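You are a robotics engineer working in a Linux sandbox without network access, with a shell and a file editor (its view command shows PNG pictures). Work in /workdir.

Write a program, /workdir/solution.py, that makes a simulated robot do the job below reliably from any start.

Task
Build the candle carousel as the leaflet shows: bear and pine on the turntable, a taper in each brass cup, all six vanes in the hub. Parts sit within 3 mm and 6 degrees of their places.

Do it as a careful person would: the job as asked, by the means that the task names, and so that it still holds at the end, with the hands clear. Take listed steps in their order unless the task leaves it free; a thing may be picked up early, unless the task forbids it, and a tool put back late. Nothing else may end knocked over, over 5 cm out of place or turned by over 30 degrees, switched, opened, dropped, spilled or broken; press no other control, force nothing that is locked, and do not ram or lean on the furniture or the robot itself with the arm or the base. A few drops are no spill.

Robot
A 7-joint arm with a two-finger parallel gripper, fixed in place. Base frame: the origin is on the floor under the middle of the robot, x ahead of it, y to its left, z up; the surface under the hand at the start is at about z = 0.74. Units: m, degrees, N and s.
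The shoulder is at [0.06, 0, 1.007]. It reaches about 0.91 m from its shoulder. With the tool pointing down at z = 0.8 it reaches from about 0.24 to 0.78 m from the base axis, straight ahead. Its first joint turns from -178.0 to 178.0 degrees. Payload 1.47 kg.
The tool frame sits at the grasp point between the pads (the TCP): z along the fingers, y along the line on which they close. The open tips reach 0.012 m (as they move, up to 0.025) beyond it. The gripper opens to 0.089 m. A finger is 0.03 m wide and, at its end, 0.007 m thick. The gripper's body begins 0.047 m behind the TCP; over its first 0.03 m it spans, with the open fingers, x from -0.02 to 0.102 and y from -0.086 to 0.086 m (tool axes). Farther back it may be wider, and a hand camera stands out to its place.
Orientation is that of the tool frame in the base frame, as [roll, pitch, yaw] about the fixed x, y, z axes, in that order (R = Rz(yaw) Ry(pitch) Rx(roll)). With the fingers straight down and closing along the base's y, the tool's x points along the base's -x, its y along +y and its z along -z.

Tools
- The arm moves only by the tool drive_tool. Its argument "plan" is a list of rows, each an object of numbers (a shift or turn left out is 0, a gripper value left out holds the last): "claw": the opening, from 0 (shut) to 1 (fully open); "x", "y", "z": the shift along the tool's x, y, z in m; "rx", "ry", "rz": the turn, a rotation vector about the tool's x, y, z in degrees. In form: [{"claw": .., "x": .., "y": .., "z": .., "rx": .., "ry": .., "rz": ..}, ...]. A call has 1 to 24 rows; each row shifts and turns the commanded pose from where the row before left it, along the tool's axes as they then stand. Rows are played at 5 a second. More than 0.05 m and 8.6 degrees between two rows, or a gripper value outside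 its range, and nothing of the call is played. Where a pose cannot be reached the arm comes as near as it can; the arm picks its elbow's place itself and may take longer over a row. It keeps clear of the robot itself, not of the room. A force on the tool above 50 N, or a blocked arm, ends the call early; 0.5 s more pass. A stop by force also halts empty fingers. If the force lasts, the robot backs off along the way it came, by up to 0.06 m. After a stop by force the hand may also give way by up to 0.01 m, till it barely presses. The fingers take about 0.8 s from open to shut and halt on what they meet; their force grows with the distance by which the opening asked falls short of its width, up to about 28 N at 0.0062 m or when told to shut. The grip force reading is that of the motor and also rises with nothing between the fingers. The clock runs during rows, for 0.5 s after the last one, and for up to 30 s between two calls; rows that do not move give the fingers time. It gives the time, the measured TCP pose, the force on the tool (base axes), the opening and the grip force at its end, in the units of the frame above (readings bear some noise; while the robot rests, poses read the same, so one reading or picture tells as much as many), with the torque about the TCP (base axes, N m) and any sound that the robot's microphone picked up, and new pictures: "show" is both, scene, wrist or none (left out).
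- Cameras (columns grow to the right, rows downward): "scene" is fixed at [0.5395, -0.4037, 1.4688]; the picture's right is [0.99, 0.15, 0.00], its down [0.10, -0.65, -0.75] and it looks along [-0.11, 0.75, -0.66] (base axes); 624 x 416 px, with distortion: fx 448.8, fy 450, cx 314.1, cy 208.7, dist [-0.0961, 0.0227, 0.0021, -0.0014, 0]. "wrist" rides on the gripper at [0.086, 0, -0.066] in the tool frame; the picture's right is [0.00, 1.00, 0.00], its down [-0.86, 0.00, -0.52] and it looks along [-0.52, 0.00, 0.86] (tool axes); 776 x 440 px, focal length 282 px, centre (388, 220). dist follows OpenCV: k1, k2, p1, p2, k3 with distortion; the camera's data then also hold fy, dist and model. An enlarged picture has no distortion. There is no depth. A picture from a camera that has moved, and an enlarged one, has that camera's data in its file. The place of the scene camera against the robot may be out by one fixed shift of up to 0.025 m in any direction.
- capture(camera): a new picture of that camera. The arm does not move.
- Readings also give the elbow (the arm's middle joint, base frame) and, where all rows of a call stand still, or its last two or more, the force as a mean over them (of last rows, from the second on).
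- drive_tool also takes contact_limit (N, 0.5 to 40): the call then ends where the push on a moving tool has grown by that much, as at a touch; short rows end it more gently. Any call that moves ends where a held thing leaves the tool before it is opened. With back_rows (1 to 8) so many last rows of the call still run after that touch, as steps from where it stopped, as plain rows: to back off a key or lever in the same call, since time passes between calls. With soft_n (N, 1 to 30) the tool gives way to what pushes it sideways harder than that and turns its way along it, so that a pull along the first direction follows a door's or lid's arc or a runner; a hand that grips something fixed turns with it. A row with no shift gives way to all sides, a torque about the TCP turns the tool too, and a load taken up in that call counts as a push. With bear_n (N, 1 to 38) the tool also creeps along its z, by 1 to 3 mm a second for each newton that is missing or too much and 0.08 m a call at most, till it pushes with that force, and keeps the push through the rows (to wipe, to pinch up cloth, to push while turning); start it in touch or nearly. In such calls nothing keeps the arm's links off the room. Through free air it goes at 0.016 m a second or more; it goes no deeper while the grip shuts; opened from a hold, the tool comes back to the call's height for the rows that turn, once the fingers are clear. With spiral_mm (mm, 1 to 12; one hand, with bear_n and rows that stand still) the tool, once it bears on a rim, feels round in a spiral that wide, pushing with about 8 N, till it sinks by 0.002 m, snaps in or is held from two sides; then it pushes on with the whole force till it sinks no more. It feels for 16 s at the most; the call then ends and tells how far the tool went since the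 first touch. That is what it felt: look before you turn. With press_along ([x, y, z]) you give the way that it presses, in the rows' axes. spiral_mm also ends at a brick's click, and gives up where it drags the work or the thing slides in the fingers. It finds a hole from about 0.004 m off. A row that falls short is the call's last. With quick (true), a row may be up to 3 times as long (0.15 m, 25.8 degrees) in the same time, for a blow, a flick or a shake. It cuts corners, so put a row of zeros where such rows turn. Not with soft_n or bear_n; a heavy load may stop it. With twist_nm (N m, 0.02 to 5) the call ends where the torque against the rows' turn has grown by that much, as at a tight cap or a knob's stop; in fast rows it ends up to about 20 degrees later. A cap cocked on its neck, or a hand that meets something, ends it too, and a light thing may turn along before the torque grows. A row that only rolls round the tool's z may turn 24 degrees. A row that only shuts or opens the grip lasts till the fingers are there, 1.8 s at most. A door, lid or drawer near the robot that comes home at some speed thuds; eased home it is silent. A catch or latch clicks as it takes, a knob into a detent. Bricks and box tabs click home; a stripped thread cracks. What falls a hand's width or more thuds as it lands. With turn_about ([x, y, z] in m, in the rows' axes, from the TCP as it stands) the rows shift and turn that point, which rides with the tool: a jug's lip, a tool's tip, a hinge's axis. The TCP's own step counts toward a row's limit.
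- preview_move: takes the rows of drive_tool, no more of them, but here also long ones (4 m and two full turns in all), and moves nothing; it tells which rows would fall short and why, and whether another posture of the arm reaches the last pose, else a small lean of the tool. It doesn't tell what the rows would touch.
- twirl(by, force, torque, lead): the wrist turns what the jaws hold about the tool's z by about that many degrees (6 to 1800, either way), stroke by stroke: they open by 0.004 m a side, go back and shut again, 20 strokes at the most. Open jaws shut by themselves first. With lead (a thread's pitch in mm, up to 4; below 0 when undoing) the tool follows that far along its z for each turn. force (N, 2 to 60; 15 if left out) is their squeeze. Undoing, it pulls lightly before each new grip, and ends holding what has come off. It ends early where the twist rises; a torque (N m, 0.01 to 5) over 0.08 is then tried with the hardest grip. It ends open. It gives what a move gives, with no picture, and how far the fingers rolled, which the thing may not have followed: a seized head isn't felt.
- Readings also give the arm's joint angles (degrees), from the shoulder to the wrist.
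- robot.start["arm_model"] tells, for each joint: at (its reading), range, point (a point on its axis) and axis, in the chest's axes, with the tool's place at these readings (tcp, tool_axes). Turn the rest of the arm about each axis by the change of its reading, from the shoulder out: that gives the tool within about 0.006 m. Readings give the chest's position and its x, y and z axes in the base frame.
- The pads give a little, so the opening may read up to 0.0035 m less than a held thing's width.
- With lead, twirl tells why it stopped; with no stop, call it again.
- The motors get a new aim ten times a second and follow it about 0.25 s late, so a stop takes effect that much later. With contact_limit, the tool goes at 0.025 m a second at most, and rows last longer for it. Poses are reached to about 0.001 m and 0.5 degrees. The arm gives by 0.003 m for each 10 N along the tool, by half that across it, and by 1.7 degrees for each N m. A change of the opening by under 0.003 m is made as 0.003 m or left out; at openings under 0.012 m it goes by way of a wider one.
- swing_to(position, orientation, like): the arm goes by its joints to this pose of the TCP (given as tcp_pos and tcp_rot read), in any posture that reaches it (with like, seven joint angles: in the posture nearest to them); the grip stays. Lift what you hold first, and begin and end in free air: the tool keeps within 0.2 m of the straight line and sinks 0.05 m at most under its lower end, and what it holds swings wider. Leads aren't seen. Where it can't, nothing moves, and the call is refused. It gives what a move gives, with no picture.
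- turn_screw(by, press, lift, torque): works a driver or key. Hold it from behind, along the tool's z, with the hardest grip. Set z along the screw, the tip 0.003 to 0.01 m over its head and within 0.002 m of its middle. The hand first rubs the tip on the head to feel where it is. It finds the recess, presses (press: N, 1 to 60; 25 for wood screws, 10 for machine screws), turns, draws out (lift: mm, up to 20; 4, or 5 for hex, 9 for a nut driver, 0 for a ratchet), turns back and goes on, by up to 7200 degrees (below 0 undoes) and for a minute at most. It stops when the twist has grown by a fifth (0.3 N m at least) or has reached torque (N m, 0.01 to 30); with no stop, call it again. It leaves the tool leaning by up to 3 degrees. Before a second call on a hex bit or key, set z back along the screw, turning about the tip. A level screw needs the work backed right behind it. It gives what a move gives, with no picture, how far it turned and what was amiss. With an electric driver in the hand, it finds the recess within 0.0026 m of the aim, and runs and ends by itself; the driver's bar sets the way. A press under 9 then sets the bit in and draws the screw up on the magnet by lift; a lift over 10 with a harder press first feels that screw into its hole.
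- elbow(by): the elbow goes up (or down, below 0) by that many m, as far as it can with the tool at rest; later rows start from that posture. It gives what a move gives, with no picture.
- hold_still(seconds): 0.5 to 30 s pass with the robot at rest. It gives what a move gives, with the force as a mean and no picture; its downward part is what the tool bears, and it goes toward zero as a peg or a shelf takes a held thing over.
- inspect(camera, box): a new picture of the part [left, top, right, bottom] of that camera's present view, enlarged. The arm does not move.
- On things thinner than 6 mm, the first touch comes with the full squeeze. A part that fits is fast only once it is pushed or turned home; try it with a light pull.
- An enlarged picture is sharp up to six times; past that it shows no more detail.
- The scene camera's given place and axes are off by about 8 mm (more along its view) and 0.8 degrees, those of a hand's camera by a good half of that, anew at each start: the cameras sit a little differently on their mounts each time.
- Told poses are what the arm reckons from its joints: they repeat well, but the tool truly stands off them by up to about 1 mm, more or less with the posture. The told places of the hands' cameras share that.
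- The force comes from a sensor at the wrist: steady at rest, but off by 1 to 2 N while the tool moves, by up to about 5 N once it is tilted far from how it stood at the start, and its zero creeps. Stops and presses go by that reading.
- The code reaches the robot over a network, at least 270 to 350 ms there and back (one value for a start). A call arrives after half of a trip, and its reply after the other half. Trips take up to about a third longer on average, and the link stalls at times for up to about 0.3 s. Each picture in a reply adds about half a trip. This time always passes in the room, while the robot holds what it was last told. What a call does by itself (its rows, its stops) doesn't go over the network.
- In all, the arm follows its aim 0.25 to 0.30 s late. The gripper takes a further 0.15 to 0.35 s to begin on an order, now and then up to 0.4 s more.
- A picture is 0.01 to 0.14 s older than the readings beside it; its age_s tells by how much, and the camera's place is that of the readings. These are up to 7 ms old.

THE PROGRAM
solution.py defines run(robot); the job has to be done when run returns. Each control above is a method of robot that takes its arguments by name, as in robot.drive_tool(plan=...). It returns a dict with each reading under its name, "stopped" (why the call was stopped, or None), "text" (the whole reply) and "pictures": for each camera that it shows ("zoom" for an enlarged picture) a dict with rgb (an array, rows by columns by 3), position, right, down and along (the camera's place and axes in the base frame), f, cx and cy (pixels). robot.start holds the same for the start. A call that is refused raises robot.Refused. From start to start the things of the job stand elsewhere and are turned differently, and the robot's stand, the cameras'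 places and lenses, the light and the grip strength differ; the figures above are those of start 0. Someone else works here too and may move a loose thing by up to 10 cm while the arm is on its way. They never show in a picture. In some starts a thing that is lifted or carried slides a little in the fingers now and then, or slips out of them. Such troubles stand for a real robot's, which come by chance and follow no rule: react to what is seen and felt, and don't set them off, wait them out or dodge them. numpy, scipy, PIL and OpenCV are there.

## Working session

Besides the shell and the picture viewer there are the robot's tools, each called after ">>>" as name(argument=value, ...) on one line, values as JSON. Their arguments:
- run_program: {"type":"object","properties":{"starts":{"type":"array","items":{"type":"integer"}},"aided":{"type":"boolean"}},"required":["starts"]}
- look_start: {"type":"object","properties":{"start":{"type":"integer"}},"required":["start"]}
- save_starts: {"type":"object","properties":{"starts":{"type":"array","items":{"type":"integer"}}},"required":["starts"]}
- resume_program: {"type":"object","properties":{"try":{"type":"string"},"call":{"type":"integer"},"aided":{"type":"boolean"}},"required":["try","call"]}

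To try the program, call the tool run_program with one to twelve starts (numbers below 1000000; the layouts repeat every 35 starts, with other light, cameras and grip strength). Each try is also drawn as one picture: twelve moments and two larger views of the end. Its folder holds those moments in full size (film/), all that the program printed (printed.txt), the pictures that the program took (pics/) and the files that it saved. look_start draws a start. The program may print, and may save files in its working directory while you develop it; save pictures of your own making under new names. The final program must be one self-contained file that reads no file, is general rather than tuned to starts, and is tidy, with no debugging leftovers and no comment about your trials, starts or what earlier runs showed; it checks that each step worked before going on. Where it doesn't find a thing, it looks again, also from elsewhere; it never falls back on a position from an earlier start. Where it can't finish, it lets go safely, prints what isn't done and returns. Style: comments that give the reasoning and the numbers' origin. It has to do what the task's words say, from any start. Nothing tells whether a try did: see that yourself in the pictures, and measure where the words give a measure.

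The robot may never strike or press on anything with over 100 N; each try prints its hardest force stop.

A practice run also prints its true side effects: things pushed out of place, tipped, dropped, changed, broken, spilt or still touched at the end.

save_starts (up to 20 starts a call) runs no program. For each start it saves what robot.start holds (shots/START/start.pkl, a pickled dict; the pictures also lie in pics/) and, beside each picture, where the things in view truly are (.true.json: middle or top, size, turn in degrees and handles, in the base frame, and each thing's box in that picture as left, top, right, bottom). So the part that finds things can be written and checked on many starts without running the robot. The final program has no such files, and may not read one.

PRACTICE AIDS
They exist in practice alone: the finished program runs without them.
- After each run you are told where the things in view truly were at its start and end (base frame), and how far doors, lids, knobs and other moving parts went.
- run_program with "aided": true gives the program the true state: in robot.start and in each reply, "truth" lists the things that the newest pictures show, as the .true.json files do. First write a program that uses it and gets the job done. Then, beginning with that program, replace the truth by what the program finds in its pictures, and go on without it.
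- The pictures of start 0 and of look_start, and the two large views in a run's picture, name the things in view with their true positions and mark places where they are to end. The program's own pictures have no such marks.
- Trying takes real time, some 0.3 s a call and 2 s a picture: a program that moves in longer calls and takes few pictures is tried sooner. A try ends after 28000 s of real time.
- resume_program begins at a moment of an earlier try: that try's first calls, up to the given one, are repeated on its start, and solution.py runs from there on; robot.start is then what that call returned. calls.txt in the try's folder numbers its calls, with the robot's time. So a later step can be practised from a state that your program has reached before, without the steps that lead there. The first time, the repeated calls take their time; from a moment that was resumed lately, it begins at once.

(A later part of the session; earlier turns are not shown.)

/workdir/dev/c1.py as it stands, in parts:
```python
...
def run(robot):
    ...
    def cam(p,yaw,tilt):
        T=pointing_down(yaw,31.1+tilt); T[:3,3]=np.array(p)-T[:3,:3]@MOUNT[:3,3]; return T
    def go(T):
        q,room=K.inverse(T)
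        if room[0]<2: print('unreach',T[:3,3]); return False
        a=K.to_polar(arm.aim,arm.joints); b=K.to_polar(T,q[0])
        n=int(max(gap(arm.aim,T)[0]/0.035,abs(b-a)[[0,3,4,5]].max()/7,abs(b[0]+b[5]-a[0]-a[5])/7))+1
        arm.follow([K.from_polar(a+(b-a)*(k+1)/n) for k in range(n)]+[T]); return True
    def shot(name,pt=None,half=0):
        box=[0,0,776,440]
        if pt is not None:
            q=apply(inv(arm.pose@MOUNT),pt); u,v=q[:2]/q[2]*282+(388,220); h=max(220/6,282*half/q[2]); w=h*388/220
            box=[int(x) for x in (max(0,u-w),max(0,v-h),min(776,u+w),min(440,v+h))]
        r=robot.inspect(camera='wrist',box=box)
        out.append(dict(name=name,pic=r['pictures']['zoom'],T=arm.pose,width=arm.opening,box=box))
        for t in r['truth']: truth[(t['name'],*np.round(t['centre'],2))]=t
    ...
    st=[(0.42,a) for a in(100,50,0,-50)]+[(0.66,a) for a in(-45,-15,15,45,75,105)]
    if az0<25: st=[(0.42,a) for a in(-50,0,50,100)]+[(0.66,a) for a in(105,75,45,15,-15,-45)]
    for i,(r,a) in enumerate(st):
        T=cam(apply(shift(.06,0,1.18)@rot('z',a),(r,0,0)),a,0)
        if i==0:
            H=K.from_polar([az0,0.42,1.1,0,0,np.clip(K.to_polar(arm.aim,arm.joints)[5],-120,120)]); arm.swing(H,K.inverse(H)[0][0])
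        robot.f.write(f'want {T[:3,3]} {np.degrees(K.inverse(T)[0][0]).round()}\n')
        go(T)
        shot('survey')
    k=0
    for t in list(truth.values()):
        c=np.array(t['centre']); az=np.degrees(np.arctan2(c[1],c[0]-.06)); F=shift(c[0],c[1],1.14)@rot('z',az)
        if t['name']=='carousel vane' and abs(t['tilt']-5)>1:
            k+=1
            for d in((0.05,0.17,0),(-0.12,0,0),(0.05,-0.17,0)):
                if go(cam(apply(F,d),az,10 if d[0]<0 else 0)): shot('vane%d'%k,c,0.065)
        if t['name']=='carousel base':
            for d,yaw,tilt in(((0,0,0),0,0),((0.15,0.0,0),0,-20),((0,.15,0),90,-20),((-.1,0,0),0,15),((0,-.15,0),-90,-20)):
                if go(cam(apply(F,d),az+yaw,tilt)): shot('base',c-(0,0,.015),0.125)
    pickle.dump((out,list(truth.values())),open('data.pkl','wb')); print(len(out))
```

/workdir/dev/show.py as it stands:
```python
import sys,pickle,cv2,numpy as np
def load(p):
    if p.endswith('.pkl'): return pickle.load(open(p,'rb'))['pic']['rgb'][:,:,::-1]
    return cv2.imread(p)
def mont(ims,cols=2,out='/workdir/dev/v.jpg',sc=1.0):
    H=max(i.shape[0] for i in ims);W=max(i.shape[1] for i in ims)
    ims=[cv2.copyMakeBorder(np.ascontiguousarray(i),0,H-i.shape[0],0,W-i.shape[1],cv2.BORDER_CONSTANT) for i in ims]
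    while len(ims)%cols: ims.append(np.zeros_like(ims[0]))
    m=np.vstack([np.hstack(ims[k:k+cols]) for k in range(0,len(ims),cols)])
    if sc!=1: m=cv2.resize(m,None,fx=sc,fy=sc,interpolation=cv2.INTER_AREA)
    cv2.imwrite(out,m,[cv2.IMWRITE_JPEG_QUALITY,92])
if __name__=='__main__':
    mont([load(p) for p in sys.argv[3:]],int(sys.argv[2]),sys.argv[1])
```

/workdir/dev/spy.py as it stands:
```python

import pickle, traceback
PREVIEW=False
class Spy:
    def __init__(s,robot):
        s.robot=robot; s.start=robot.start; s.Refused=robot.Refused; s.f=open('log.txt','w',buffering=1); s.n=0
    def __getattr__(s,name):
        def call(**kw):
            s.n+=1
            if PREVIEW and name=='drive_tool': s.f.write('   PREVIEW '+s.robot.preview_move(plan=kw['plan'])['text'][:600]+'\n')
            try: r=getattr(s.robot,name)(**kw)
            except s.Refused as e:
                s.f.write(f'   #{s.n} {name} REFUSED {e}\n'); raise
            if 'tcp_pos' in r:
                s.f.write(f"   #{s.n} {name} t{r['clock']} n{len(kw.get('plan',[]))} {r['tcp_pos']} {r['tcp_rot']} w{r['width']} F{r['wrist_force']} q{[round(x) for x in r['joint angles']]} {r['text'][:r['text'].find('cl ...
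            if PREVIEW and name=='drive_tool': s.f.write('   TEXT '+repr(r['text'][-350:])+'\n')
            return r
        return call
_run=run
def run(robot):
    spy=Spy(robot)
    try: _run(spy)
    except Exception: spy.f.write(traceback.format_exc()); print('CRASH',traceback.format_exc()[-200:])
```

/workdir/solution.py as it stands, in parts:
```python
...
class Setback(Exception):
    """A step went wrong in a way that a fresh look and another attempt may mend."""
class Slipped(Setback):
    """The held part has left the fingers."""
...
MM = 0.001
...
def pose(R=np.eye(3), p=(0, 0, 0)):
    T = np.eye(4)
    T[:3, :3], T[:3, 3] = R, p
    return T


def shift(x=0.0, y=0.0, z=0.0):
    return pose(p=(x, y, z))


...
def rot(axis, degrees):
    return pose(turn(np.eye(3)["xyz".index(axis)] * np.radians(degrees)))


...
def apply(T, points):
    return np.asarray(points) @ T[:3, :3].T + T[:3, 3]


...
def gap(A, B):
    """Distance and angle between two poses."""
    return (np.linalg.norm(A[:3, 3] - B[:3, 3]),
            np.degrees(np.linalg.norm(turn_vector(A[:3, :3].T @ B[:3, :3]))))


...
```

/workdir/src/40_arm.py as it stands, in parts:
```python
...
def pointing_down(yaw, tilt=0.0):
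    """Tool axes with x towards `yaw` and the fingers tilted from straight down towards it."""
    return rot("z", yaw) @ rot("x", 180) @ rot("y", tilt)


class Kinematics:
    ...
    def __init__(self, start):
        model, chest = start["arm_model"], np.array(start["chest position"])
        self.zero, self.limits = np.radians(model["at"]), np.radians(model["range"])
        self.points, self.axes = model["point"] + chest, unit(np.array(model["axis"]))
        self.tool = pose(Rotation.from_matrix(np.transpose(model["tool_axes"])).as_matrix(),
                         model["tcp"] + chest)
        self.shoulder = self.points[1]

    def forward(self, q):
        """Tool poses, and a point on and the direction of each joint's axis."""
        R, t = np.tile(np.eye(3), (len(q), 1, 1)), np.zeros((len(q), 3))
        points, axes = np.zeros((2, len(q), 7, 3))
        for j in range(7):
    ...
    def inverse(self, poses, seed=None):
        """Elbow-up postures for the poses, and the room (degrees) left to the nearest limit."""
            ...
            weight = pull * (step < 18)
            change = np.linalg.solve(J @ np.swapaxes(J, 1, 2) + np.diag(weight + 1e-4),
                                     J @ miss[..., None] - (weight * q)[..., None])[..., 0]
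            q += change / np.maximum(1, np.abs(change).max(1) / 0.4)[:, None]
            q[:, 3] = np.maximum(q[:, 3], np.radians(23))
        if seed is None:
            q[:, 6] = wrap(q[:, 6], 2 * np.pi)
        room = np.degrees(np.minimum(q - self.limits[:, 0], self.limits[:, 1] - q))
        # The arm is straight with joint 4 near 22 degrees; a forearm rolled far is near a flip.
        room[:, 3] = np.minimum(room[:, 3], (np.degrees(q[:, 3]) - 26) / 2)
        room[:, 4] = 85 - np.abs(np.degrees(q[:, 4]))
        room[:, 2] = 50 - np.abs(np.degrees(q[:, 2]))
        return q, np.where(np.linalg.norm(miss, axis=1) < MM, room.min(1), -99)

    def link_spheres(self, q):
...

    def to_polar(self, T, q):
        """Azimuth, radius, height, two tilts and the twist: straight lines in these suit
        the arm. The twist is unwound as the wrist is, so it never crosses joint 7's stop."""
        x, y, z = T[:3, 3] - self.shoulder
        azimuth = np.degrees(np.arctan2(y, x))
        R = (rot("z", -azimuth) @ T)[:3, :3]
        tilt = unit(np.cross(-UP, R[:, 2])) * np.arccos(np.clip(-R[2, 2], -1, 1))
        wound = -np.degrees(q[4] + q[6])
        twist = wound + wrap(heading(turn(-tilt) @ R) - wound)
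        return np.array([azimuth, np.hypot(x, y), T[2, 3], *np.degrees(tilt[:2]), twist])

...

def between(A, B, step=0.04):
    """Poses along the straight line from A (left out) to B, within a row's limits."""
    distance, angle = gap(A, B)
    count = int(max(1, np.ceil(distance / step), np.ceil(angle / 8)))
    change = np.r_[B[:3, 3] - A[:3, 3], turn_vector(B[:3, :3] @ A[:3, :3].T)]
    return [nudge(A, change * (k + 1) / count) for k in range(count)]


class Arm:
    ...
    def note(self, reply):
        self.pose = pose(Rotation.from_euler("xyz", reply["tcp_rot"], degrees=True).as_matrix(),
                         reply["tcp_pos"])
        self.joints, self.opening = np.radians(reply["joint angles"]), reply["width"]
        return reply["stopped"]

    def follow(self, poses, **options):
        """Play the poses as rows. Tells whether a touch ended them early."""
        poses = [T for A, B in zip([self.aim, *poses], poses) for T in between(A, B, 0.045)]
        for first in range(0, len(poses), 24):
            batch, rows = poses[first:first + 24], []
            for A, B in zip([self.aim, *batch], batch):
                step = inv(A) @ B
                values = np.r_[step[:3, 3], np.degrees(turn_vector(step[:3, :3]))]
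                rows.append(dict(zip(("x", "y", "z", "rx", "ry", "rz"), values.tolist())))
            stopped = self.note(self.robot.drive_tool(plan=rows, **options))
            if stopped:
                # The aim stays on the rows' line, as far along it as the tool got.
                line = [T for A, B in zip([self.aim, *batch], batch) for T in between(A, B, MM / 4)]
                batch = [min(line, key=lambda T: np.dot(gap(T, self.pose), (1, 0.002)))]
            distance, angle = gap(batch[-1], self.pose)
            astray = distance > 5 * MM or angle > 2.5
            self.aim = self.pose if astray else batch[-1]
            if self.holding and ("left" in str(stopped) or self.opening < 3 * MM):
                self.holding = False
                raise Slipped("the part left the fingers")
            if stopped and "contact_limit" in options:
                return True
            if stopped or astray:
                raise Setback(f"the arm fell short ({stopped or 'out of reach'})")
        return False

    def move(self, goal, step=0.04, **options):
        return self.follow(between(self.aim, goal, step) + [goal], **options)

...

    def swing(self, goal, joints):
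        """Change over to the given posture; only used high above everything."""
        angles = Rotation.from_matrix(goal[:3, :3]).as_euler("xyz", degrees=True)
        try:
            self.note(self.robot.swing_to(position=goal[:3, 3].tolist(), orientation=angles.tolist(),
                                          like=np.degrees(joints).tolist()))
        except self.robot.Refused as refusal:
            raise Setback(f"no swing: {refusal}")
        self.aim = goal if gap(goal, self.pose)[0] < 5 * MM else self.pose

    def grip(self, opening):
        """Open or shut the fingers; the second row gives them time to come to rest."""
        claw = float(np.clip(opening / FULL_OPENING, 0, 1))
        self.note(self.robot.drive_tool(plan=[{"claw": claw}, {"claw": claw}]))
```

>>> run_program(starts=[33], aided=true)

```text
start 33: the program ran to its end; ended at 14 s after 10 calls; force stops 0; side effects: none; picture: runs/013_start33/film.png
truly, at the start (base frame, m): carousel base middle [0.451, 0.228, 0.779], turned 134.0 degrees; carousel turntable middle [0.103, 0.61, 0.815], turned 164.0 degrees; fretwork bear middle [0.237, 0.568, 0.762], turned -29.0 degrees; fretwork pine middle [0.476, 0.435, 0.774], turned -86.0 degrees; beeswax taper middle [0.707, -0.117, 0.788], turned -58.0 degrees; beeswax taper middle [0.754, -0.089, 0.788], turned -58.0 degrees; beeswax taper middle [0.801, -0.06, 0.788], turned -58.0 degrees; vane hub middle [0.691, -0.008, 0.749], turned 130.0 degrees; carousel vane middle [0.13, 0.391, 0.747], turned 93.0 degrees; carousel vane middle [0.324, 0.434, 0.748], turned 41.0 degrees; carousel vane middle [0.395, 0.575, 0.747], turned 153.0 degrees; carousel vane middle [0.553, 0.012, 0.763], turned -42.0 degrees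; carousel vane middle [0.72, 0.219, 0.747], turned 120.0 degrees; carousel vane middle [0.767, 0.119, 0.747], turned 52.0 degrees; vane holder middle [0.567, 0.087, 0.752], turned -42.0 degrees; candle block middle [0.754, -0.089, 0.751], turned 32.0 degrees
truly, at the end (base frame, m): carousel base middle [0.451, 0.228, 0.779], turned 134.0 degrees; carousel turntable middle [0.103, 0.61, 0.815], turned 164.0 degrees; fretwork bear middle [0.237, 0.568, 0.762], turned -29.0 degrees; fretwork pine middle [0.476, 0.435, 0.774], turned -86.0 degrees; beeswax taper middle [0.707, -0.117, 0.788], turned -58.0 degrees; beeswax taper middle [0.754, -0.089, 0.788], turned -58.0 degrees; beeswax taper middle [0.801, -0.06, 0.788], turned -58.0 degrees; vane hub middle [0.691, -0.008, 0.749], turned 130.0 degrees; carousel vane middle [0.13, 0.391, 0.747], turned 93.0 degrees; carousel vane middle [0.324, 0.434, 0.748], turned 41.0 degrees; carousel vane middle [0.395, 0.575, 0.747], turned 153.0 degrees; carousel vane middle [0.553, 0.012, 0.763], turned -42.0 degrees; carousel vane middle [0.72, 0.219, 0.747], turned 120.0 degrees; carousel vane middle [0.767, 0.119, 0.747], turned 52.0 degrees
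CRASH ^^^^^^^^^^^^^^^^^^^^^^^^^^^^^^^^
  File "solution.py", line 562, in follow
    raise Setback(f"the arm fell short ({stopped or 'out of reach'})")
<run_path>.Setback: the arm fell short (out of reach)
```

```bash
cd /workdir; grep -v TEXT runs/013_start33/log.txt | cut -c1-700 | grep -v "every row is in" | head -12; grep TEXT runs/013_start33/log.txt | tail -1
```

```text
   #1 drive_tool t1.4 n2 [0.5088, -0.0383, 1.1005] [-179.9, 0.0, -179.8] w0.0888 F[-0.1, -0.2, 0.0] q[89, -34, -70, 99, -32, 94, -159] ''
   #2 swing_to t4.3 n0 [0.4786, -0.0358, 1.0999] [179.9, 0.2, 115.2] w0.0888 F[0.1, -0.3, 0.5] q[-4, -11, -1, 107, 0, 84, -120] ''
want [ 0.30437439 -0.29123405  1.07854936] [-50. -43.  -0. 147.   0.  45.  -0.]
   #3 drive_tool t10.5 n24 [0.3039, -0.2914, 1.079] [-179.8, -31.3, -50.1] w0.0888 F[0.4, 0.0, -1.0] q[-58, -44, 6, 147, 8, 46, -6] ''
   #4 drive_tool t11.8 n1 [0.3043, -0.2912, 1.079] [-179.9, -31.3, -50.0] w0.0888 F[0.5, -0.1, -0.7] q[-58, -44, 6, 147, 8, 46, -6] ''
want [ 4.40179057e-01 -1.24241202e-17  1.07854936e+00] [ -0. -43.  -0. 147.   0.  45.  -0.]
   PREVIEW would fall short: row 3, 4, 5, 6, 7, 8, 9, 10 (row 3: the arm would meet the robot's body; short by 0.03 m and 5.0 degrees; another posture of the arm reaches the last pose)
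   #6 drive_tool t14.1 n11 [0.3527, -0.2424, 1.0791] [179.7, -31.3, -39.5] w0.0888 F[0.3, 0.0, -0.3] q[-54, -45, 12, 147, 14, 46, -11] ''
Traceback (most recent call last):
  File "solution.py", line 654, in run
    try: _run(spy)
         ~~~~^^^^^
```

```bash
cd /workdir; python - <<'E'
import pickle,numpy as np
for n in range(35):
    s=pickle.load(open(f'shots/{n}/start.pkl','rb'))
    print(n,np.round(s['pictures']['scene']['position'],2),round(s['chest position'][2],3),[round(x) for x in s['joint angles']][:3],end=' | ' if n%3<2 else '\n')
E
python dev/show.py dev/v.jpg 2 runs/013_start33/film/*0*.png 2>&1 | tail -1; ls runs/013_start33/film | head -30 | tr '\n' ' '
```

```text
0 [ 0.54 -0.4   1.47] 1.007 [92, 3, 1] | 1 [ 1.06 -0.59  1.56] 1.007 [48, 3, 1] | 2 [ 0.5  -0.47  1.48] 1.007 [84, -3, 2]
3 [ 0.58 -0.38  1.63] 1.007 [61, -14, -1] | 4 [0.05 0.98 1.79] 1.007 [-32, 1, -3] | 5 [ 0.59 -0.28  1.7 ] 1.007 [65, -22, -1]
6 [-0.24  0.38  1.59] 1.007 [79, -46, -48] | 7 [ 0.94 -0.35  1.39] 1.007 [75, -7, 2] | 8 [ 0.44 -0.44  1.44] 1.007 [63, -6, 1]
9 [-0.6  0.9  1.7] 1.007 [-95, -45, 58] | 10 [ 0.77 -0.25  1.56] 1.007 [79, -26, 0] | 11 [ 0.63 -0.39  1.61] 1.007 [42, 2, 2]
12 [-0.46  0.9   1.66] 1.007 [-100, -50, 65] | 13 [ 0.77 -0.38  1.41] 1.007 [83, 2, 1] | 14 [-0.77  0.52  1.58] 1.007 [101, -27, -68]
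15 [ 0.34 -0.36  1.58] 1.007 [89, 7, 0] | 16 [ 0.75 -0.16  1.6 ] 1.007 [-95, -46, 60] | 17 [-0.93  0.62  2.15] 1.007 [68, -37, -35]
18 [ 0.73 -0.22  1.69] 1.007 [46, 2, 1] | 19 [ 0.9  -0.48  1.89] 1.007 [70, -14, 1] | 20 [0.05 0.71 1.41] 1.007 [-56, -9, 0]
21 [-0.41  0.53  1.44] 1.007 [86, -42, -50] | 22 [ 0.78 -0.3   1.53] 1.007 [-95, -51, 66] | 23 [-0.32  0.52  1.57] 1.007 [44, 2, 2]
24 [ 0.4  -0.51  1.57] 1.007 [50, -10, 1] | 25 [-0.5   0.44  1.4 ] 1.007 [77, -50, -51] | 26 [ 0.7  -0.68  2.31] 1.007 [-96, -47, 62]
27 [ 0.61 -0.28  1.55] 1.007 [67, 0, 2] | 28 [-0.38  0.53  1.55] 1.007 [96, -35, -65] | 29 [-0.79  0.66  1.6 ] 1.007 [47, 3, 1]
30 [ 0.14 -0.67  1.39] 1.007 [51, -9, -23] | 31 [-0.36  0.81  1.5 ] 1.007 [65, -24, -31] | 32 [-0.41  0.56  1.5 ] 1.007 [26, 1, 4]
33 [ 0.75 -0.46  1.99] 1.007 [89, -35, -70] | 34 [ 0.47 -0.35  1.56] 1.007 [72, -10, 1] | 00_0s.png 01_0s.png 02_0s.png 03_11s.png 04_11s.png 05_11s.png 06_11s.png 07_11s.png 08_11s.png 09_14s.png 10_14s.png 11_14s.png 
```

```bash
cd /workdir; python -c "
import sys; sys.path.insert(0,'dev')
from show import *
mont([load('runs/013_start33/film/11_14s.png')]+[load(f'shots/{n}/pics/000_scene.png') for n in (26,17,9,4,29)],3,'dev/v.jpg',0.75)"
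```

```text
(no output)
```

View /workdir/dev/v.jpg

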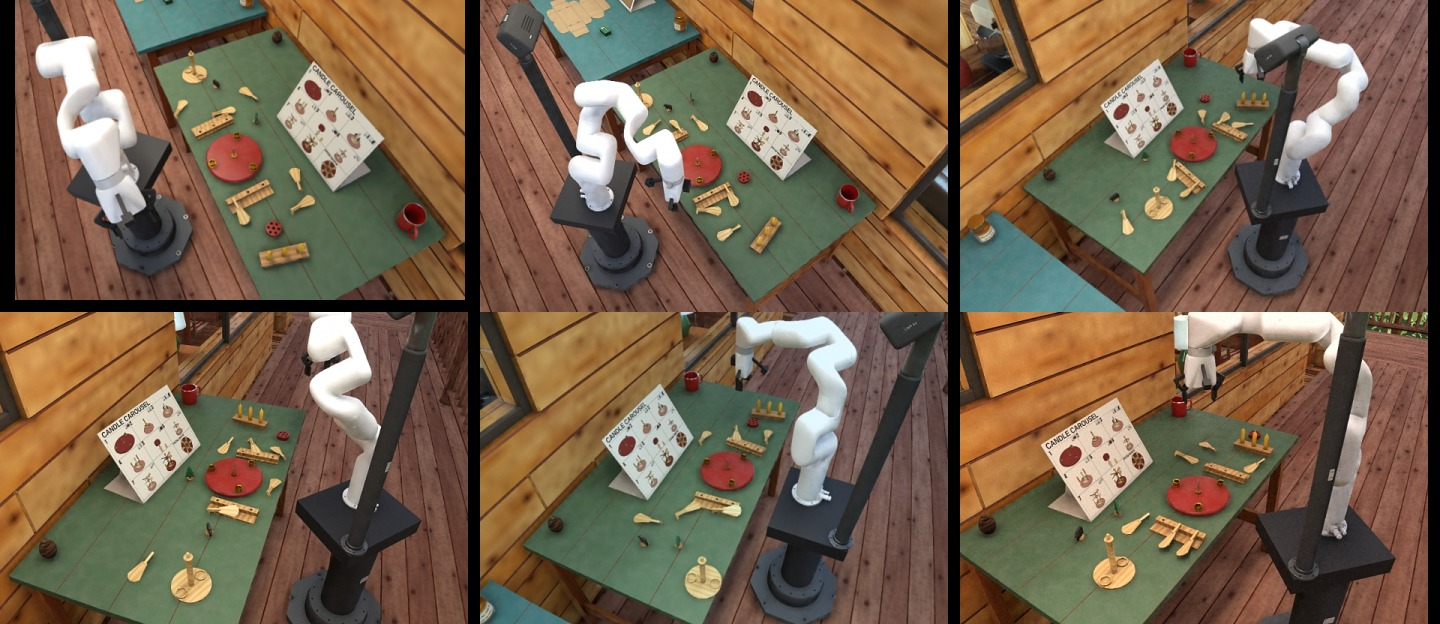

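```bash
cd /workdir
python - <<'E'
p='/workdir/src/40_arm.py'; s=open(p).read()
a=s.index('    def to_polar'); b=s.index('def between')
s=s[:a].rstrip()+'\n\n\n'+s[b:]
s=s.replace("""        # The arm is straight with joint 4 near 22 degrees; a forearm rolled far is near a flip.
        room[:, 3] = np.minimum(room[:, 3], (np.degrees(q[:, 3]) - 26) / 2)
        room[:, 4] = 85 - np.abs(np.degrees(q[:, 4]))
        room[:, 2] = 50 - np.abs(np.degrees(q[:, 2]))
        return q, np.where(np.linalg.norm(miss, axis=1) < MM, room.min(1), -99)
""","""        return q, np.where(np.linalg.norm(miss, axis=1) < MM, room.min(1), -99)
""")
s=s.replace("""        self.shoulder = self.points[1]
""","""        self.shoulder = self.points[1]
        # Narrower than the joints allow: leaning back, the elbow meets the stand's mast; the arm
        # is straight with joint 4 near 22 and folded at 170; a forearm rolled far is near a flip.
        self.limits[1, 0] = np.radians(-27)
        self.limits[2:5] = np.radians([(-55, 55), (27, 168), (-88, 88)])
""")
s=s.replace("""            distance, angle = gap(batch[-1], self.pose)
            astray = distance > 5 * MM or angle > 2.5
            self.aim = self.pose if astray else batch[-1]
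            if self.holding and ("left" in str(stopped) or self.opening < 3 * MM):
                self.holding = False
                raise Slipped("the part left the fingers")
            if stopped and "contact_limit" in options:
                return True
            if stopped or astray:
                raise Setback(f"the arm fell short ({stopped or 'out of reach'})")
        return False
""","""            if self.arrive(batch[-1], stopped, "contact_limit" in options):
                return True
        return False

    def arrive(self, aim, stopped, feeling=False):
        \"\"\"Take stock after a move. Beyond the joints' dead band (1 mm, 0.5 degrees) the
        reading is trusted over the tracked aim, whose small errors add up on long ways.\"\"\"
        distance, angle = gap(aim, self.pose)
        self.aim = pose((self.pose if angle > 0.8 else aim)[:3, :3],
                        (self.pose if distance > 1.5 * MM else aim)[:3, 3])
        if self.holding and ("left" in str(stopped) or self.opening < 3 * MM):
            self.holding = False
            raise Slipped("the part left the fingers")
        if (stopped and not feeling) or distance > 12 * MM or angle > 4:
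            raise Setback(f"the arm fell short: {stopped or 'out of reach'}")
        return bool(stopped)
""")
a=s.index('    def swing(self'); b=s.index('    def grip(self')
s=s[:a]+'''    def swing(self, goal, joints):
        """Go by the joints, which also undoes the elbow's drift; by rows if that is refused."""
        angles = Rotation.from_matrix(goal[:3, :3]).as_euler("xyz", degrees=True)
        try:
            reply = self.robot.swing_to(position=goal[:3, 3].tolist(), orientation=angles.tolist(),
                                        like=np.degrees(joints).tolist())
        except self.robot.Refused:
            way = self.chain.forward(np.linspace(self.joints, joints, 12)[1:-1])[0]
            self.follow([*way, goal])
        else:
            self.arrive(goal, self.note(reply))

'''+s[b:]
open(p,'w').write(s)
p='/workdir/dev/c1.py'; s=open(p).read()
a=s.index("        a=K.to_polar"); b=s.index("    def shot")
s=s[:a]+"""        n=int(abs(q[0]-arm.joints)[0]/0.9)+1
        for x in np.linspace(arm.joints,q[0],n+1)[1:]: arm.swing(K.forward(x[None])[0][0],x)
        return True
"""+s[b:]
a=s.index("    az0="); b=s.index("        shot('survey')")
s=s[:a]+"""    az0=np.degrees(np.arctan2(T[1,3],T[0,3]-.06))
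    H=shift(.06,0,1.1)@rot('z',az0)@shift(.45)@pointing_down(np.clip(-np.degrees(arm.joints[6]),-120,120)); arm.swing(H,K.inverse(H)[0][0])
    st=[(0.57,a,-16) for a in(100,60,25,-10,-50)]+[(0.72,a,4) for a in(-35,0,30,60,95)]
    for i,(r,a,t) in enumerate(st):
        go(cam(apply(shift(.06,0,1.19)@rot('z',a),(r,0,0)),a,t))
"""+s[b:]
s=s.replace("for d in((0.05,0.17,0),(-0.12,0,0),(0.05,-0.17,0)):","for d in((0.12,0.17,0),(-0.05,0,0),(0.12,-0.17,0)):").replace("10 if d[0]<0 else 0","(-12 if np.hypot(*c[:2])<0.62 else 5)")
s=s.replace("(((0,0,0),0,0),((0.15,0.0,0),0,-20),((0,.15,0),90,-20),((-.1,0,0),0,15),((0,-.15,0),-90,-20))","(((0.05,0,0),0,-15),((0.25,0.0,0),0,-31),((0,.15,0),90,-20),((0.2,0,0),0,-5),((0,-.15,0),-90,-20))")
open(p,'w').write(s)
E
cat src/*.py dev/c1.py dev/spy.py > solution.py
```

```text
(no output)
```

>>> run_program(starts=[33], aided=true)

```text
start 33: the program ran to its end; ended at 91 s after 62 calls; force stops 0; side effects: none; picture: runs/014_start33/film.png
truly, at the start (base frame, m): carousel base middle [0.451, 0.228, 0.779], turned 134.0 degrees; carousel turntable middle [0.103, 0.61, 0.815], turned 164.0 degrees; fretwork bear middle [0.237, 0.568, 0.762], turned -29.0 degrees; fretwork pine middle [0.476, 0.435, 0.774], turned -86.0 degrees; beeswax taper middle [0.707, -0.117, 0.788], turned -58.0 degrees; beeswax taper middle [0.754, -0.089, 0.788], turned -58.0 degrees; beeswax taper middle [0.801, -0.06, 0.788], turned -58.0 degrees; vane hub middle [0.691, -0.008, 0.749], turned 130.0 degrees; carousel vane middle [0.13, 0.391, 0.747], turned 93.0 degrees; carousel vane middle [0.324, 0.434, 0.748], turned 41.0 degrees; carousel vane middle [0.395, 0.575, 0.747], turned 153.0 degrees; carousel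 vane middle [0.553, 0.012, 0.763], turned -42.0 degrees; carousel vane middle [0.72, 0.219, 0.747], turned 120.0 degrees; carousel vane middle [0.767, 0.119, 0.747], turned 52.0 degrees; vane holder middle [0.567, 0.087, 0.752], turned -42.0 degrees; candle block middle [0.754, -0.089, 0.751], turned 32.0 degrees
truly, at the end (base frame, m): carousel base middle [0.451, 0.228, 0.779], turned 134.0 degrees; carousel turntable middle [0.103, 0.61, 0.815], turned 164.0 degrees; fretwork bear middle [0.237, 0.568, 0.762], turned -29.0 degrees; fretwork pine middle [0.476, 0.435, 0.774], turned -86.0 degrees; beeswax taper middle [0.707, -0.117, 0.788], turned -58.0 degrees; beeswax taper middle [0.754, -0.089, 0.788], turned -58.0 degrees; beeswax taper middle [0.801, -0.06, 0.788], turned -58.0 degrees; vane hub middle [0.691, -0.008, 0.749], turned 130.0 degrees; carousel vane middle [0.13, 0.391, 0.747], turned 93.0 degrees; carousel vane middle [0.324, 0.434, 0.748], turned 41.0 degrees; carousel vane middle [0.395, 0.575, 0.747], turned 153.0 degrees; carousel vane middle [0.553, 0.012, 0.763], turned -42.0 degrees; carousel vane middle [0.72, 0.219, 0.747], turned 120.0 degrees; carousel vane middle [0.767, 0.119, 0.747], turned 52.0 degrees; candle block middle [0.754, -0.089, 0.751], turned 32.0 degrees; enamel mug middle [1.161, 0.163, 0.783], turned -75.0 degrees
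unreach [0.11060744 0.28267868 1.04904554]
unreach [0.26681069 0.33998424 1.04904554]
28
```

```bash
cd /workdir; cut -c1-150 runs/014_start33/log.txt | head -24; grep -c REFUSED runs/014_start33/log.txt; python -c "
import sys; sys.path.insert(0,'dev')
from show import *
o,t=pickle.load(open('runs/014_start33/data.pkl','rb'))
mont([d['pic']['rgb'][:,:,::-1] for d in o[:12]],3,'dev/v.jpg',0.62)"
```

```text
   #1 drive_tool t1.1 n2 [0.5089, -0.0384, 1.1005] [-179.9, 0.0, -179.8] w0.0888 F[0.0, -0.2, 0.0] q[89, -34, -70, 99, -32, 94, -159] ''
   #2 swing_to t4.0 n0 [0.5086, -0.0382, 1.1001] [-179.8, -0.2, 115.1] w0.0888 F[0.1, -0.1, 0.1] q[-3, -5, -2, 100, 0, 85, -120] ''
   #3 swing_to t6.5 n0 [0.4659, 0.2345, 1.0991] [175.4, -0.9, 109.9] w0.0888 F[0.0, -0.2, 0.3] q[27, -6, 3, 103, 0, 78, -80] ''
   #4 swing_to t8.5 n0 [0.2653, 0.4409, 1.1] [173.5, -7.5, 105.4] w0.0888 F[0.3, -0.2, 0.4] q[63, -7, 2, 105, 0, 72, -40] ''
   #5 swing_to t11.1 n0 [-0.0269, 0.4965, 1.1024] [179.9, -15.1, 100.1] w0.0888 F[0.1, -0.1, 0.6] q[97, -7, 3, 107, 0, 65, -1] ''
   #7 swing_to t14.1 n0 [0.3106, 0.4367, 1.1031] [179.9, -15.4, 60.3] w0.0888 F[0.1, -0.1, 0.6] q[59, -8, 1, 108, 0, 65, 0] ''
   #9 swing_to t16.2 n0 [0.5164, 0.2124, 1.1038] [-180.0, -14.9, 25.1] w0.0888 F[0.2, -0.8, 0.1] q[25, -7, 0, 107, 0, 65, 0] ''
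   #11 swing_to t19.1 n0 [0.5561, -0.0857, 1.1029] [-179.8, -15.1, -9.9] w0.0888 F[0.2, -0.2, 0.0] q[-10, -7, 0, 107, 0, 65, 0] ''
   #13 swing_to t21.5 n0 [0.383, -0.3851, 1.1032] [180.0, -15.1, -50.0] w0.0888 F[0.2, 0.1, -0.5] q[-47, -7, -2, 107, 0, 65, 0] ''
   #15 swing_to t24.4 n0 [0.6215, -0.3947, 1.0864] [-179.8, -35.0, -35.2] w0.0888 F[0.6, -0.3, -0.6] q[-34, 16, -1, 91, 1, 38, 0] ''
   #17 swing_to t27.3 n0 [0.747, -0.0027, 1.0865] [-180.0, -35.1, 0.0] w0.0888 F[0.6, -0.2, 0.2] q[0, 16, 0, 91, 0, 38, 0] ''
   #19 swing_to t29.4 n0 [0.654, 0.343, 1.0861] [179.7, -35.0, 30.2] w0.0888 F[1.0, -0.3, 0.8] q[29, 16, 1, 91, -1, 38, 0] ''
   #21 swing_to t31.4 n0 [0.4011, 0.594, 1.0861] [179.9, -35.0, 60.3] w0.0888 F[-0.2, 0.4, 0.2] q[58, 16, 2, 92, -1, 37, 0] ''
   #23 swing_to t34.4 n0 [0.001, 0.6847, 1.0859] [179.9, -35.0, 94.7] w0.0888 F[0.3, 0.0, 1.2] q[93, 16, 2, 91, -1, 38, 1] ''
   #25 swing_to t37.3 n0 [0.3192, 0.5043, 1.0814] [179.6, -25.4, 62.8] w0.0888 F[0.3, -0.2, 0.7] q[72, -2, -9, 110, -1, 47, 1] ''
   #26 swing_to t40.0 n0 [0.4381, 0.2212, 1.052] [-179.9, -16.1, 30.3] w0.0888 F[0.3, -0.3, 0.4] q[30, -20, 0, 128, 0, 56, 0] ''
   #28 swing_to t43.6 n0 [0.5922, 0.3103, 1.0743] [180.0, -0.2, 30.3] w0.0888 F[0.1, -0.2, -0.1] q[30, 32, 1, 55, -1, 92, 0] ''
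   #30 swing_to t46.8 n0 [0.4113, 0.2956, 1.0589] [179.9, -11.1, 120.3] w0.0888 F[-0.3, 0.2, 0.2] q[32, -5, 3, 108, 12, 76, -89] ''
   #32 swing_to t50.0 n0 [0.5825, 0.3046, 1.0431] [-179.8, -25.9, 30.0] w0.0888 F[0.4, -0.5, 0.5] q[29, 6, 1, 107, 0, 41, 0] ''
   #34 swing_to t53.2 n0 [0.4906, 0.1607, 1.0584] [-180.0, -11.1, -59.9] w0.0888 F[0.1, -0.1, -0.2] q[26, -5, -1, 108, -11, 76, 88] ''
   #36 swing_to t55.6 n0 [0.2945, 0.414, 1.0522] [-178.0, -13.0, 10.3] w0.0888 F[0.1, 0.0, -0.1] q[61, -8, 4, 115, -10, 64, 57] ''
   #37 swing_to t57.5 n0 [-0.0278, 0.4794, 1.0495] [-180.0, -19.1, 79.7] w0.0888 F[0.3, 0.1, 0.9] q[99, -12, 4, 122, -8, 53, 27] ''
   #39 swing_to t60.2 n0 [0.3083, 0.4191, 1.0491] [179.9, -19.0, 80.0] w0.0888 F[0.2, -0.4, 0.4] q[56, -12, 1, 122, 10, 53, -28] ''
   #41 swing_to t62.7 n0 [0.2095, 0.5745, 1.0491] [179.9, -19.0, 58.9] w0.0888 F[-0.5, -0.3, 0.5] q[75, 8, 3, 99, -8, 55, 22] ''
0
```

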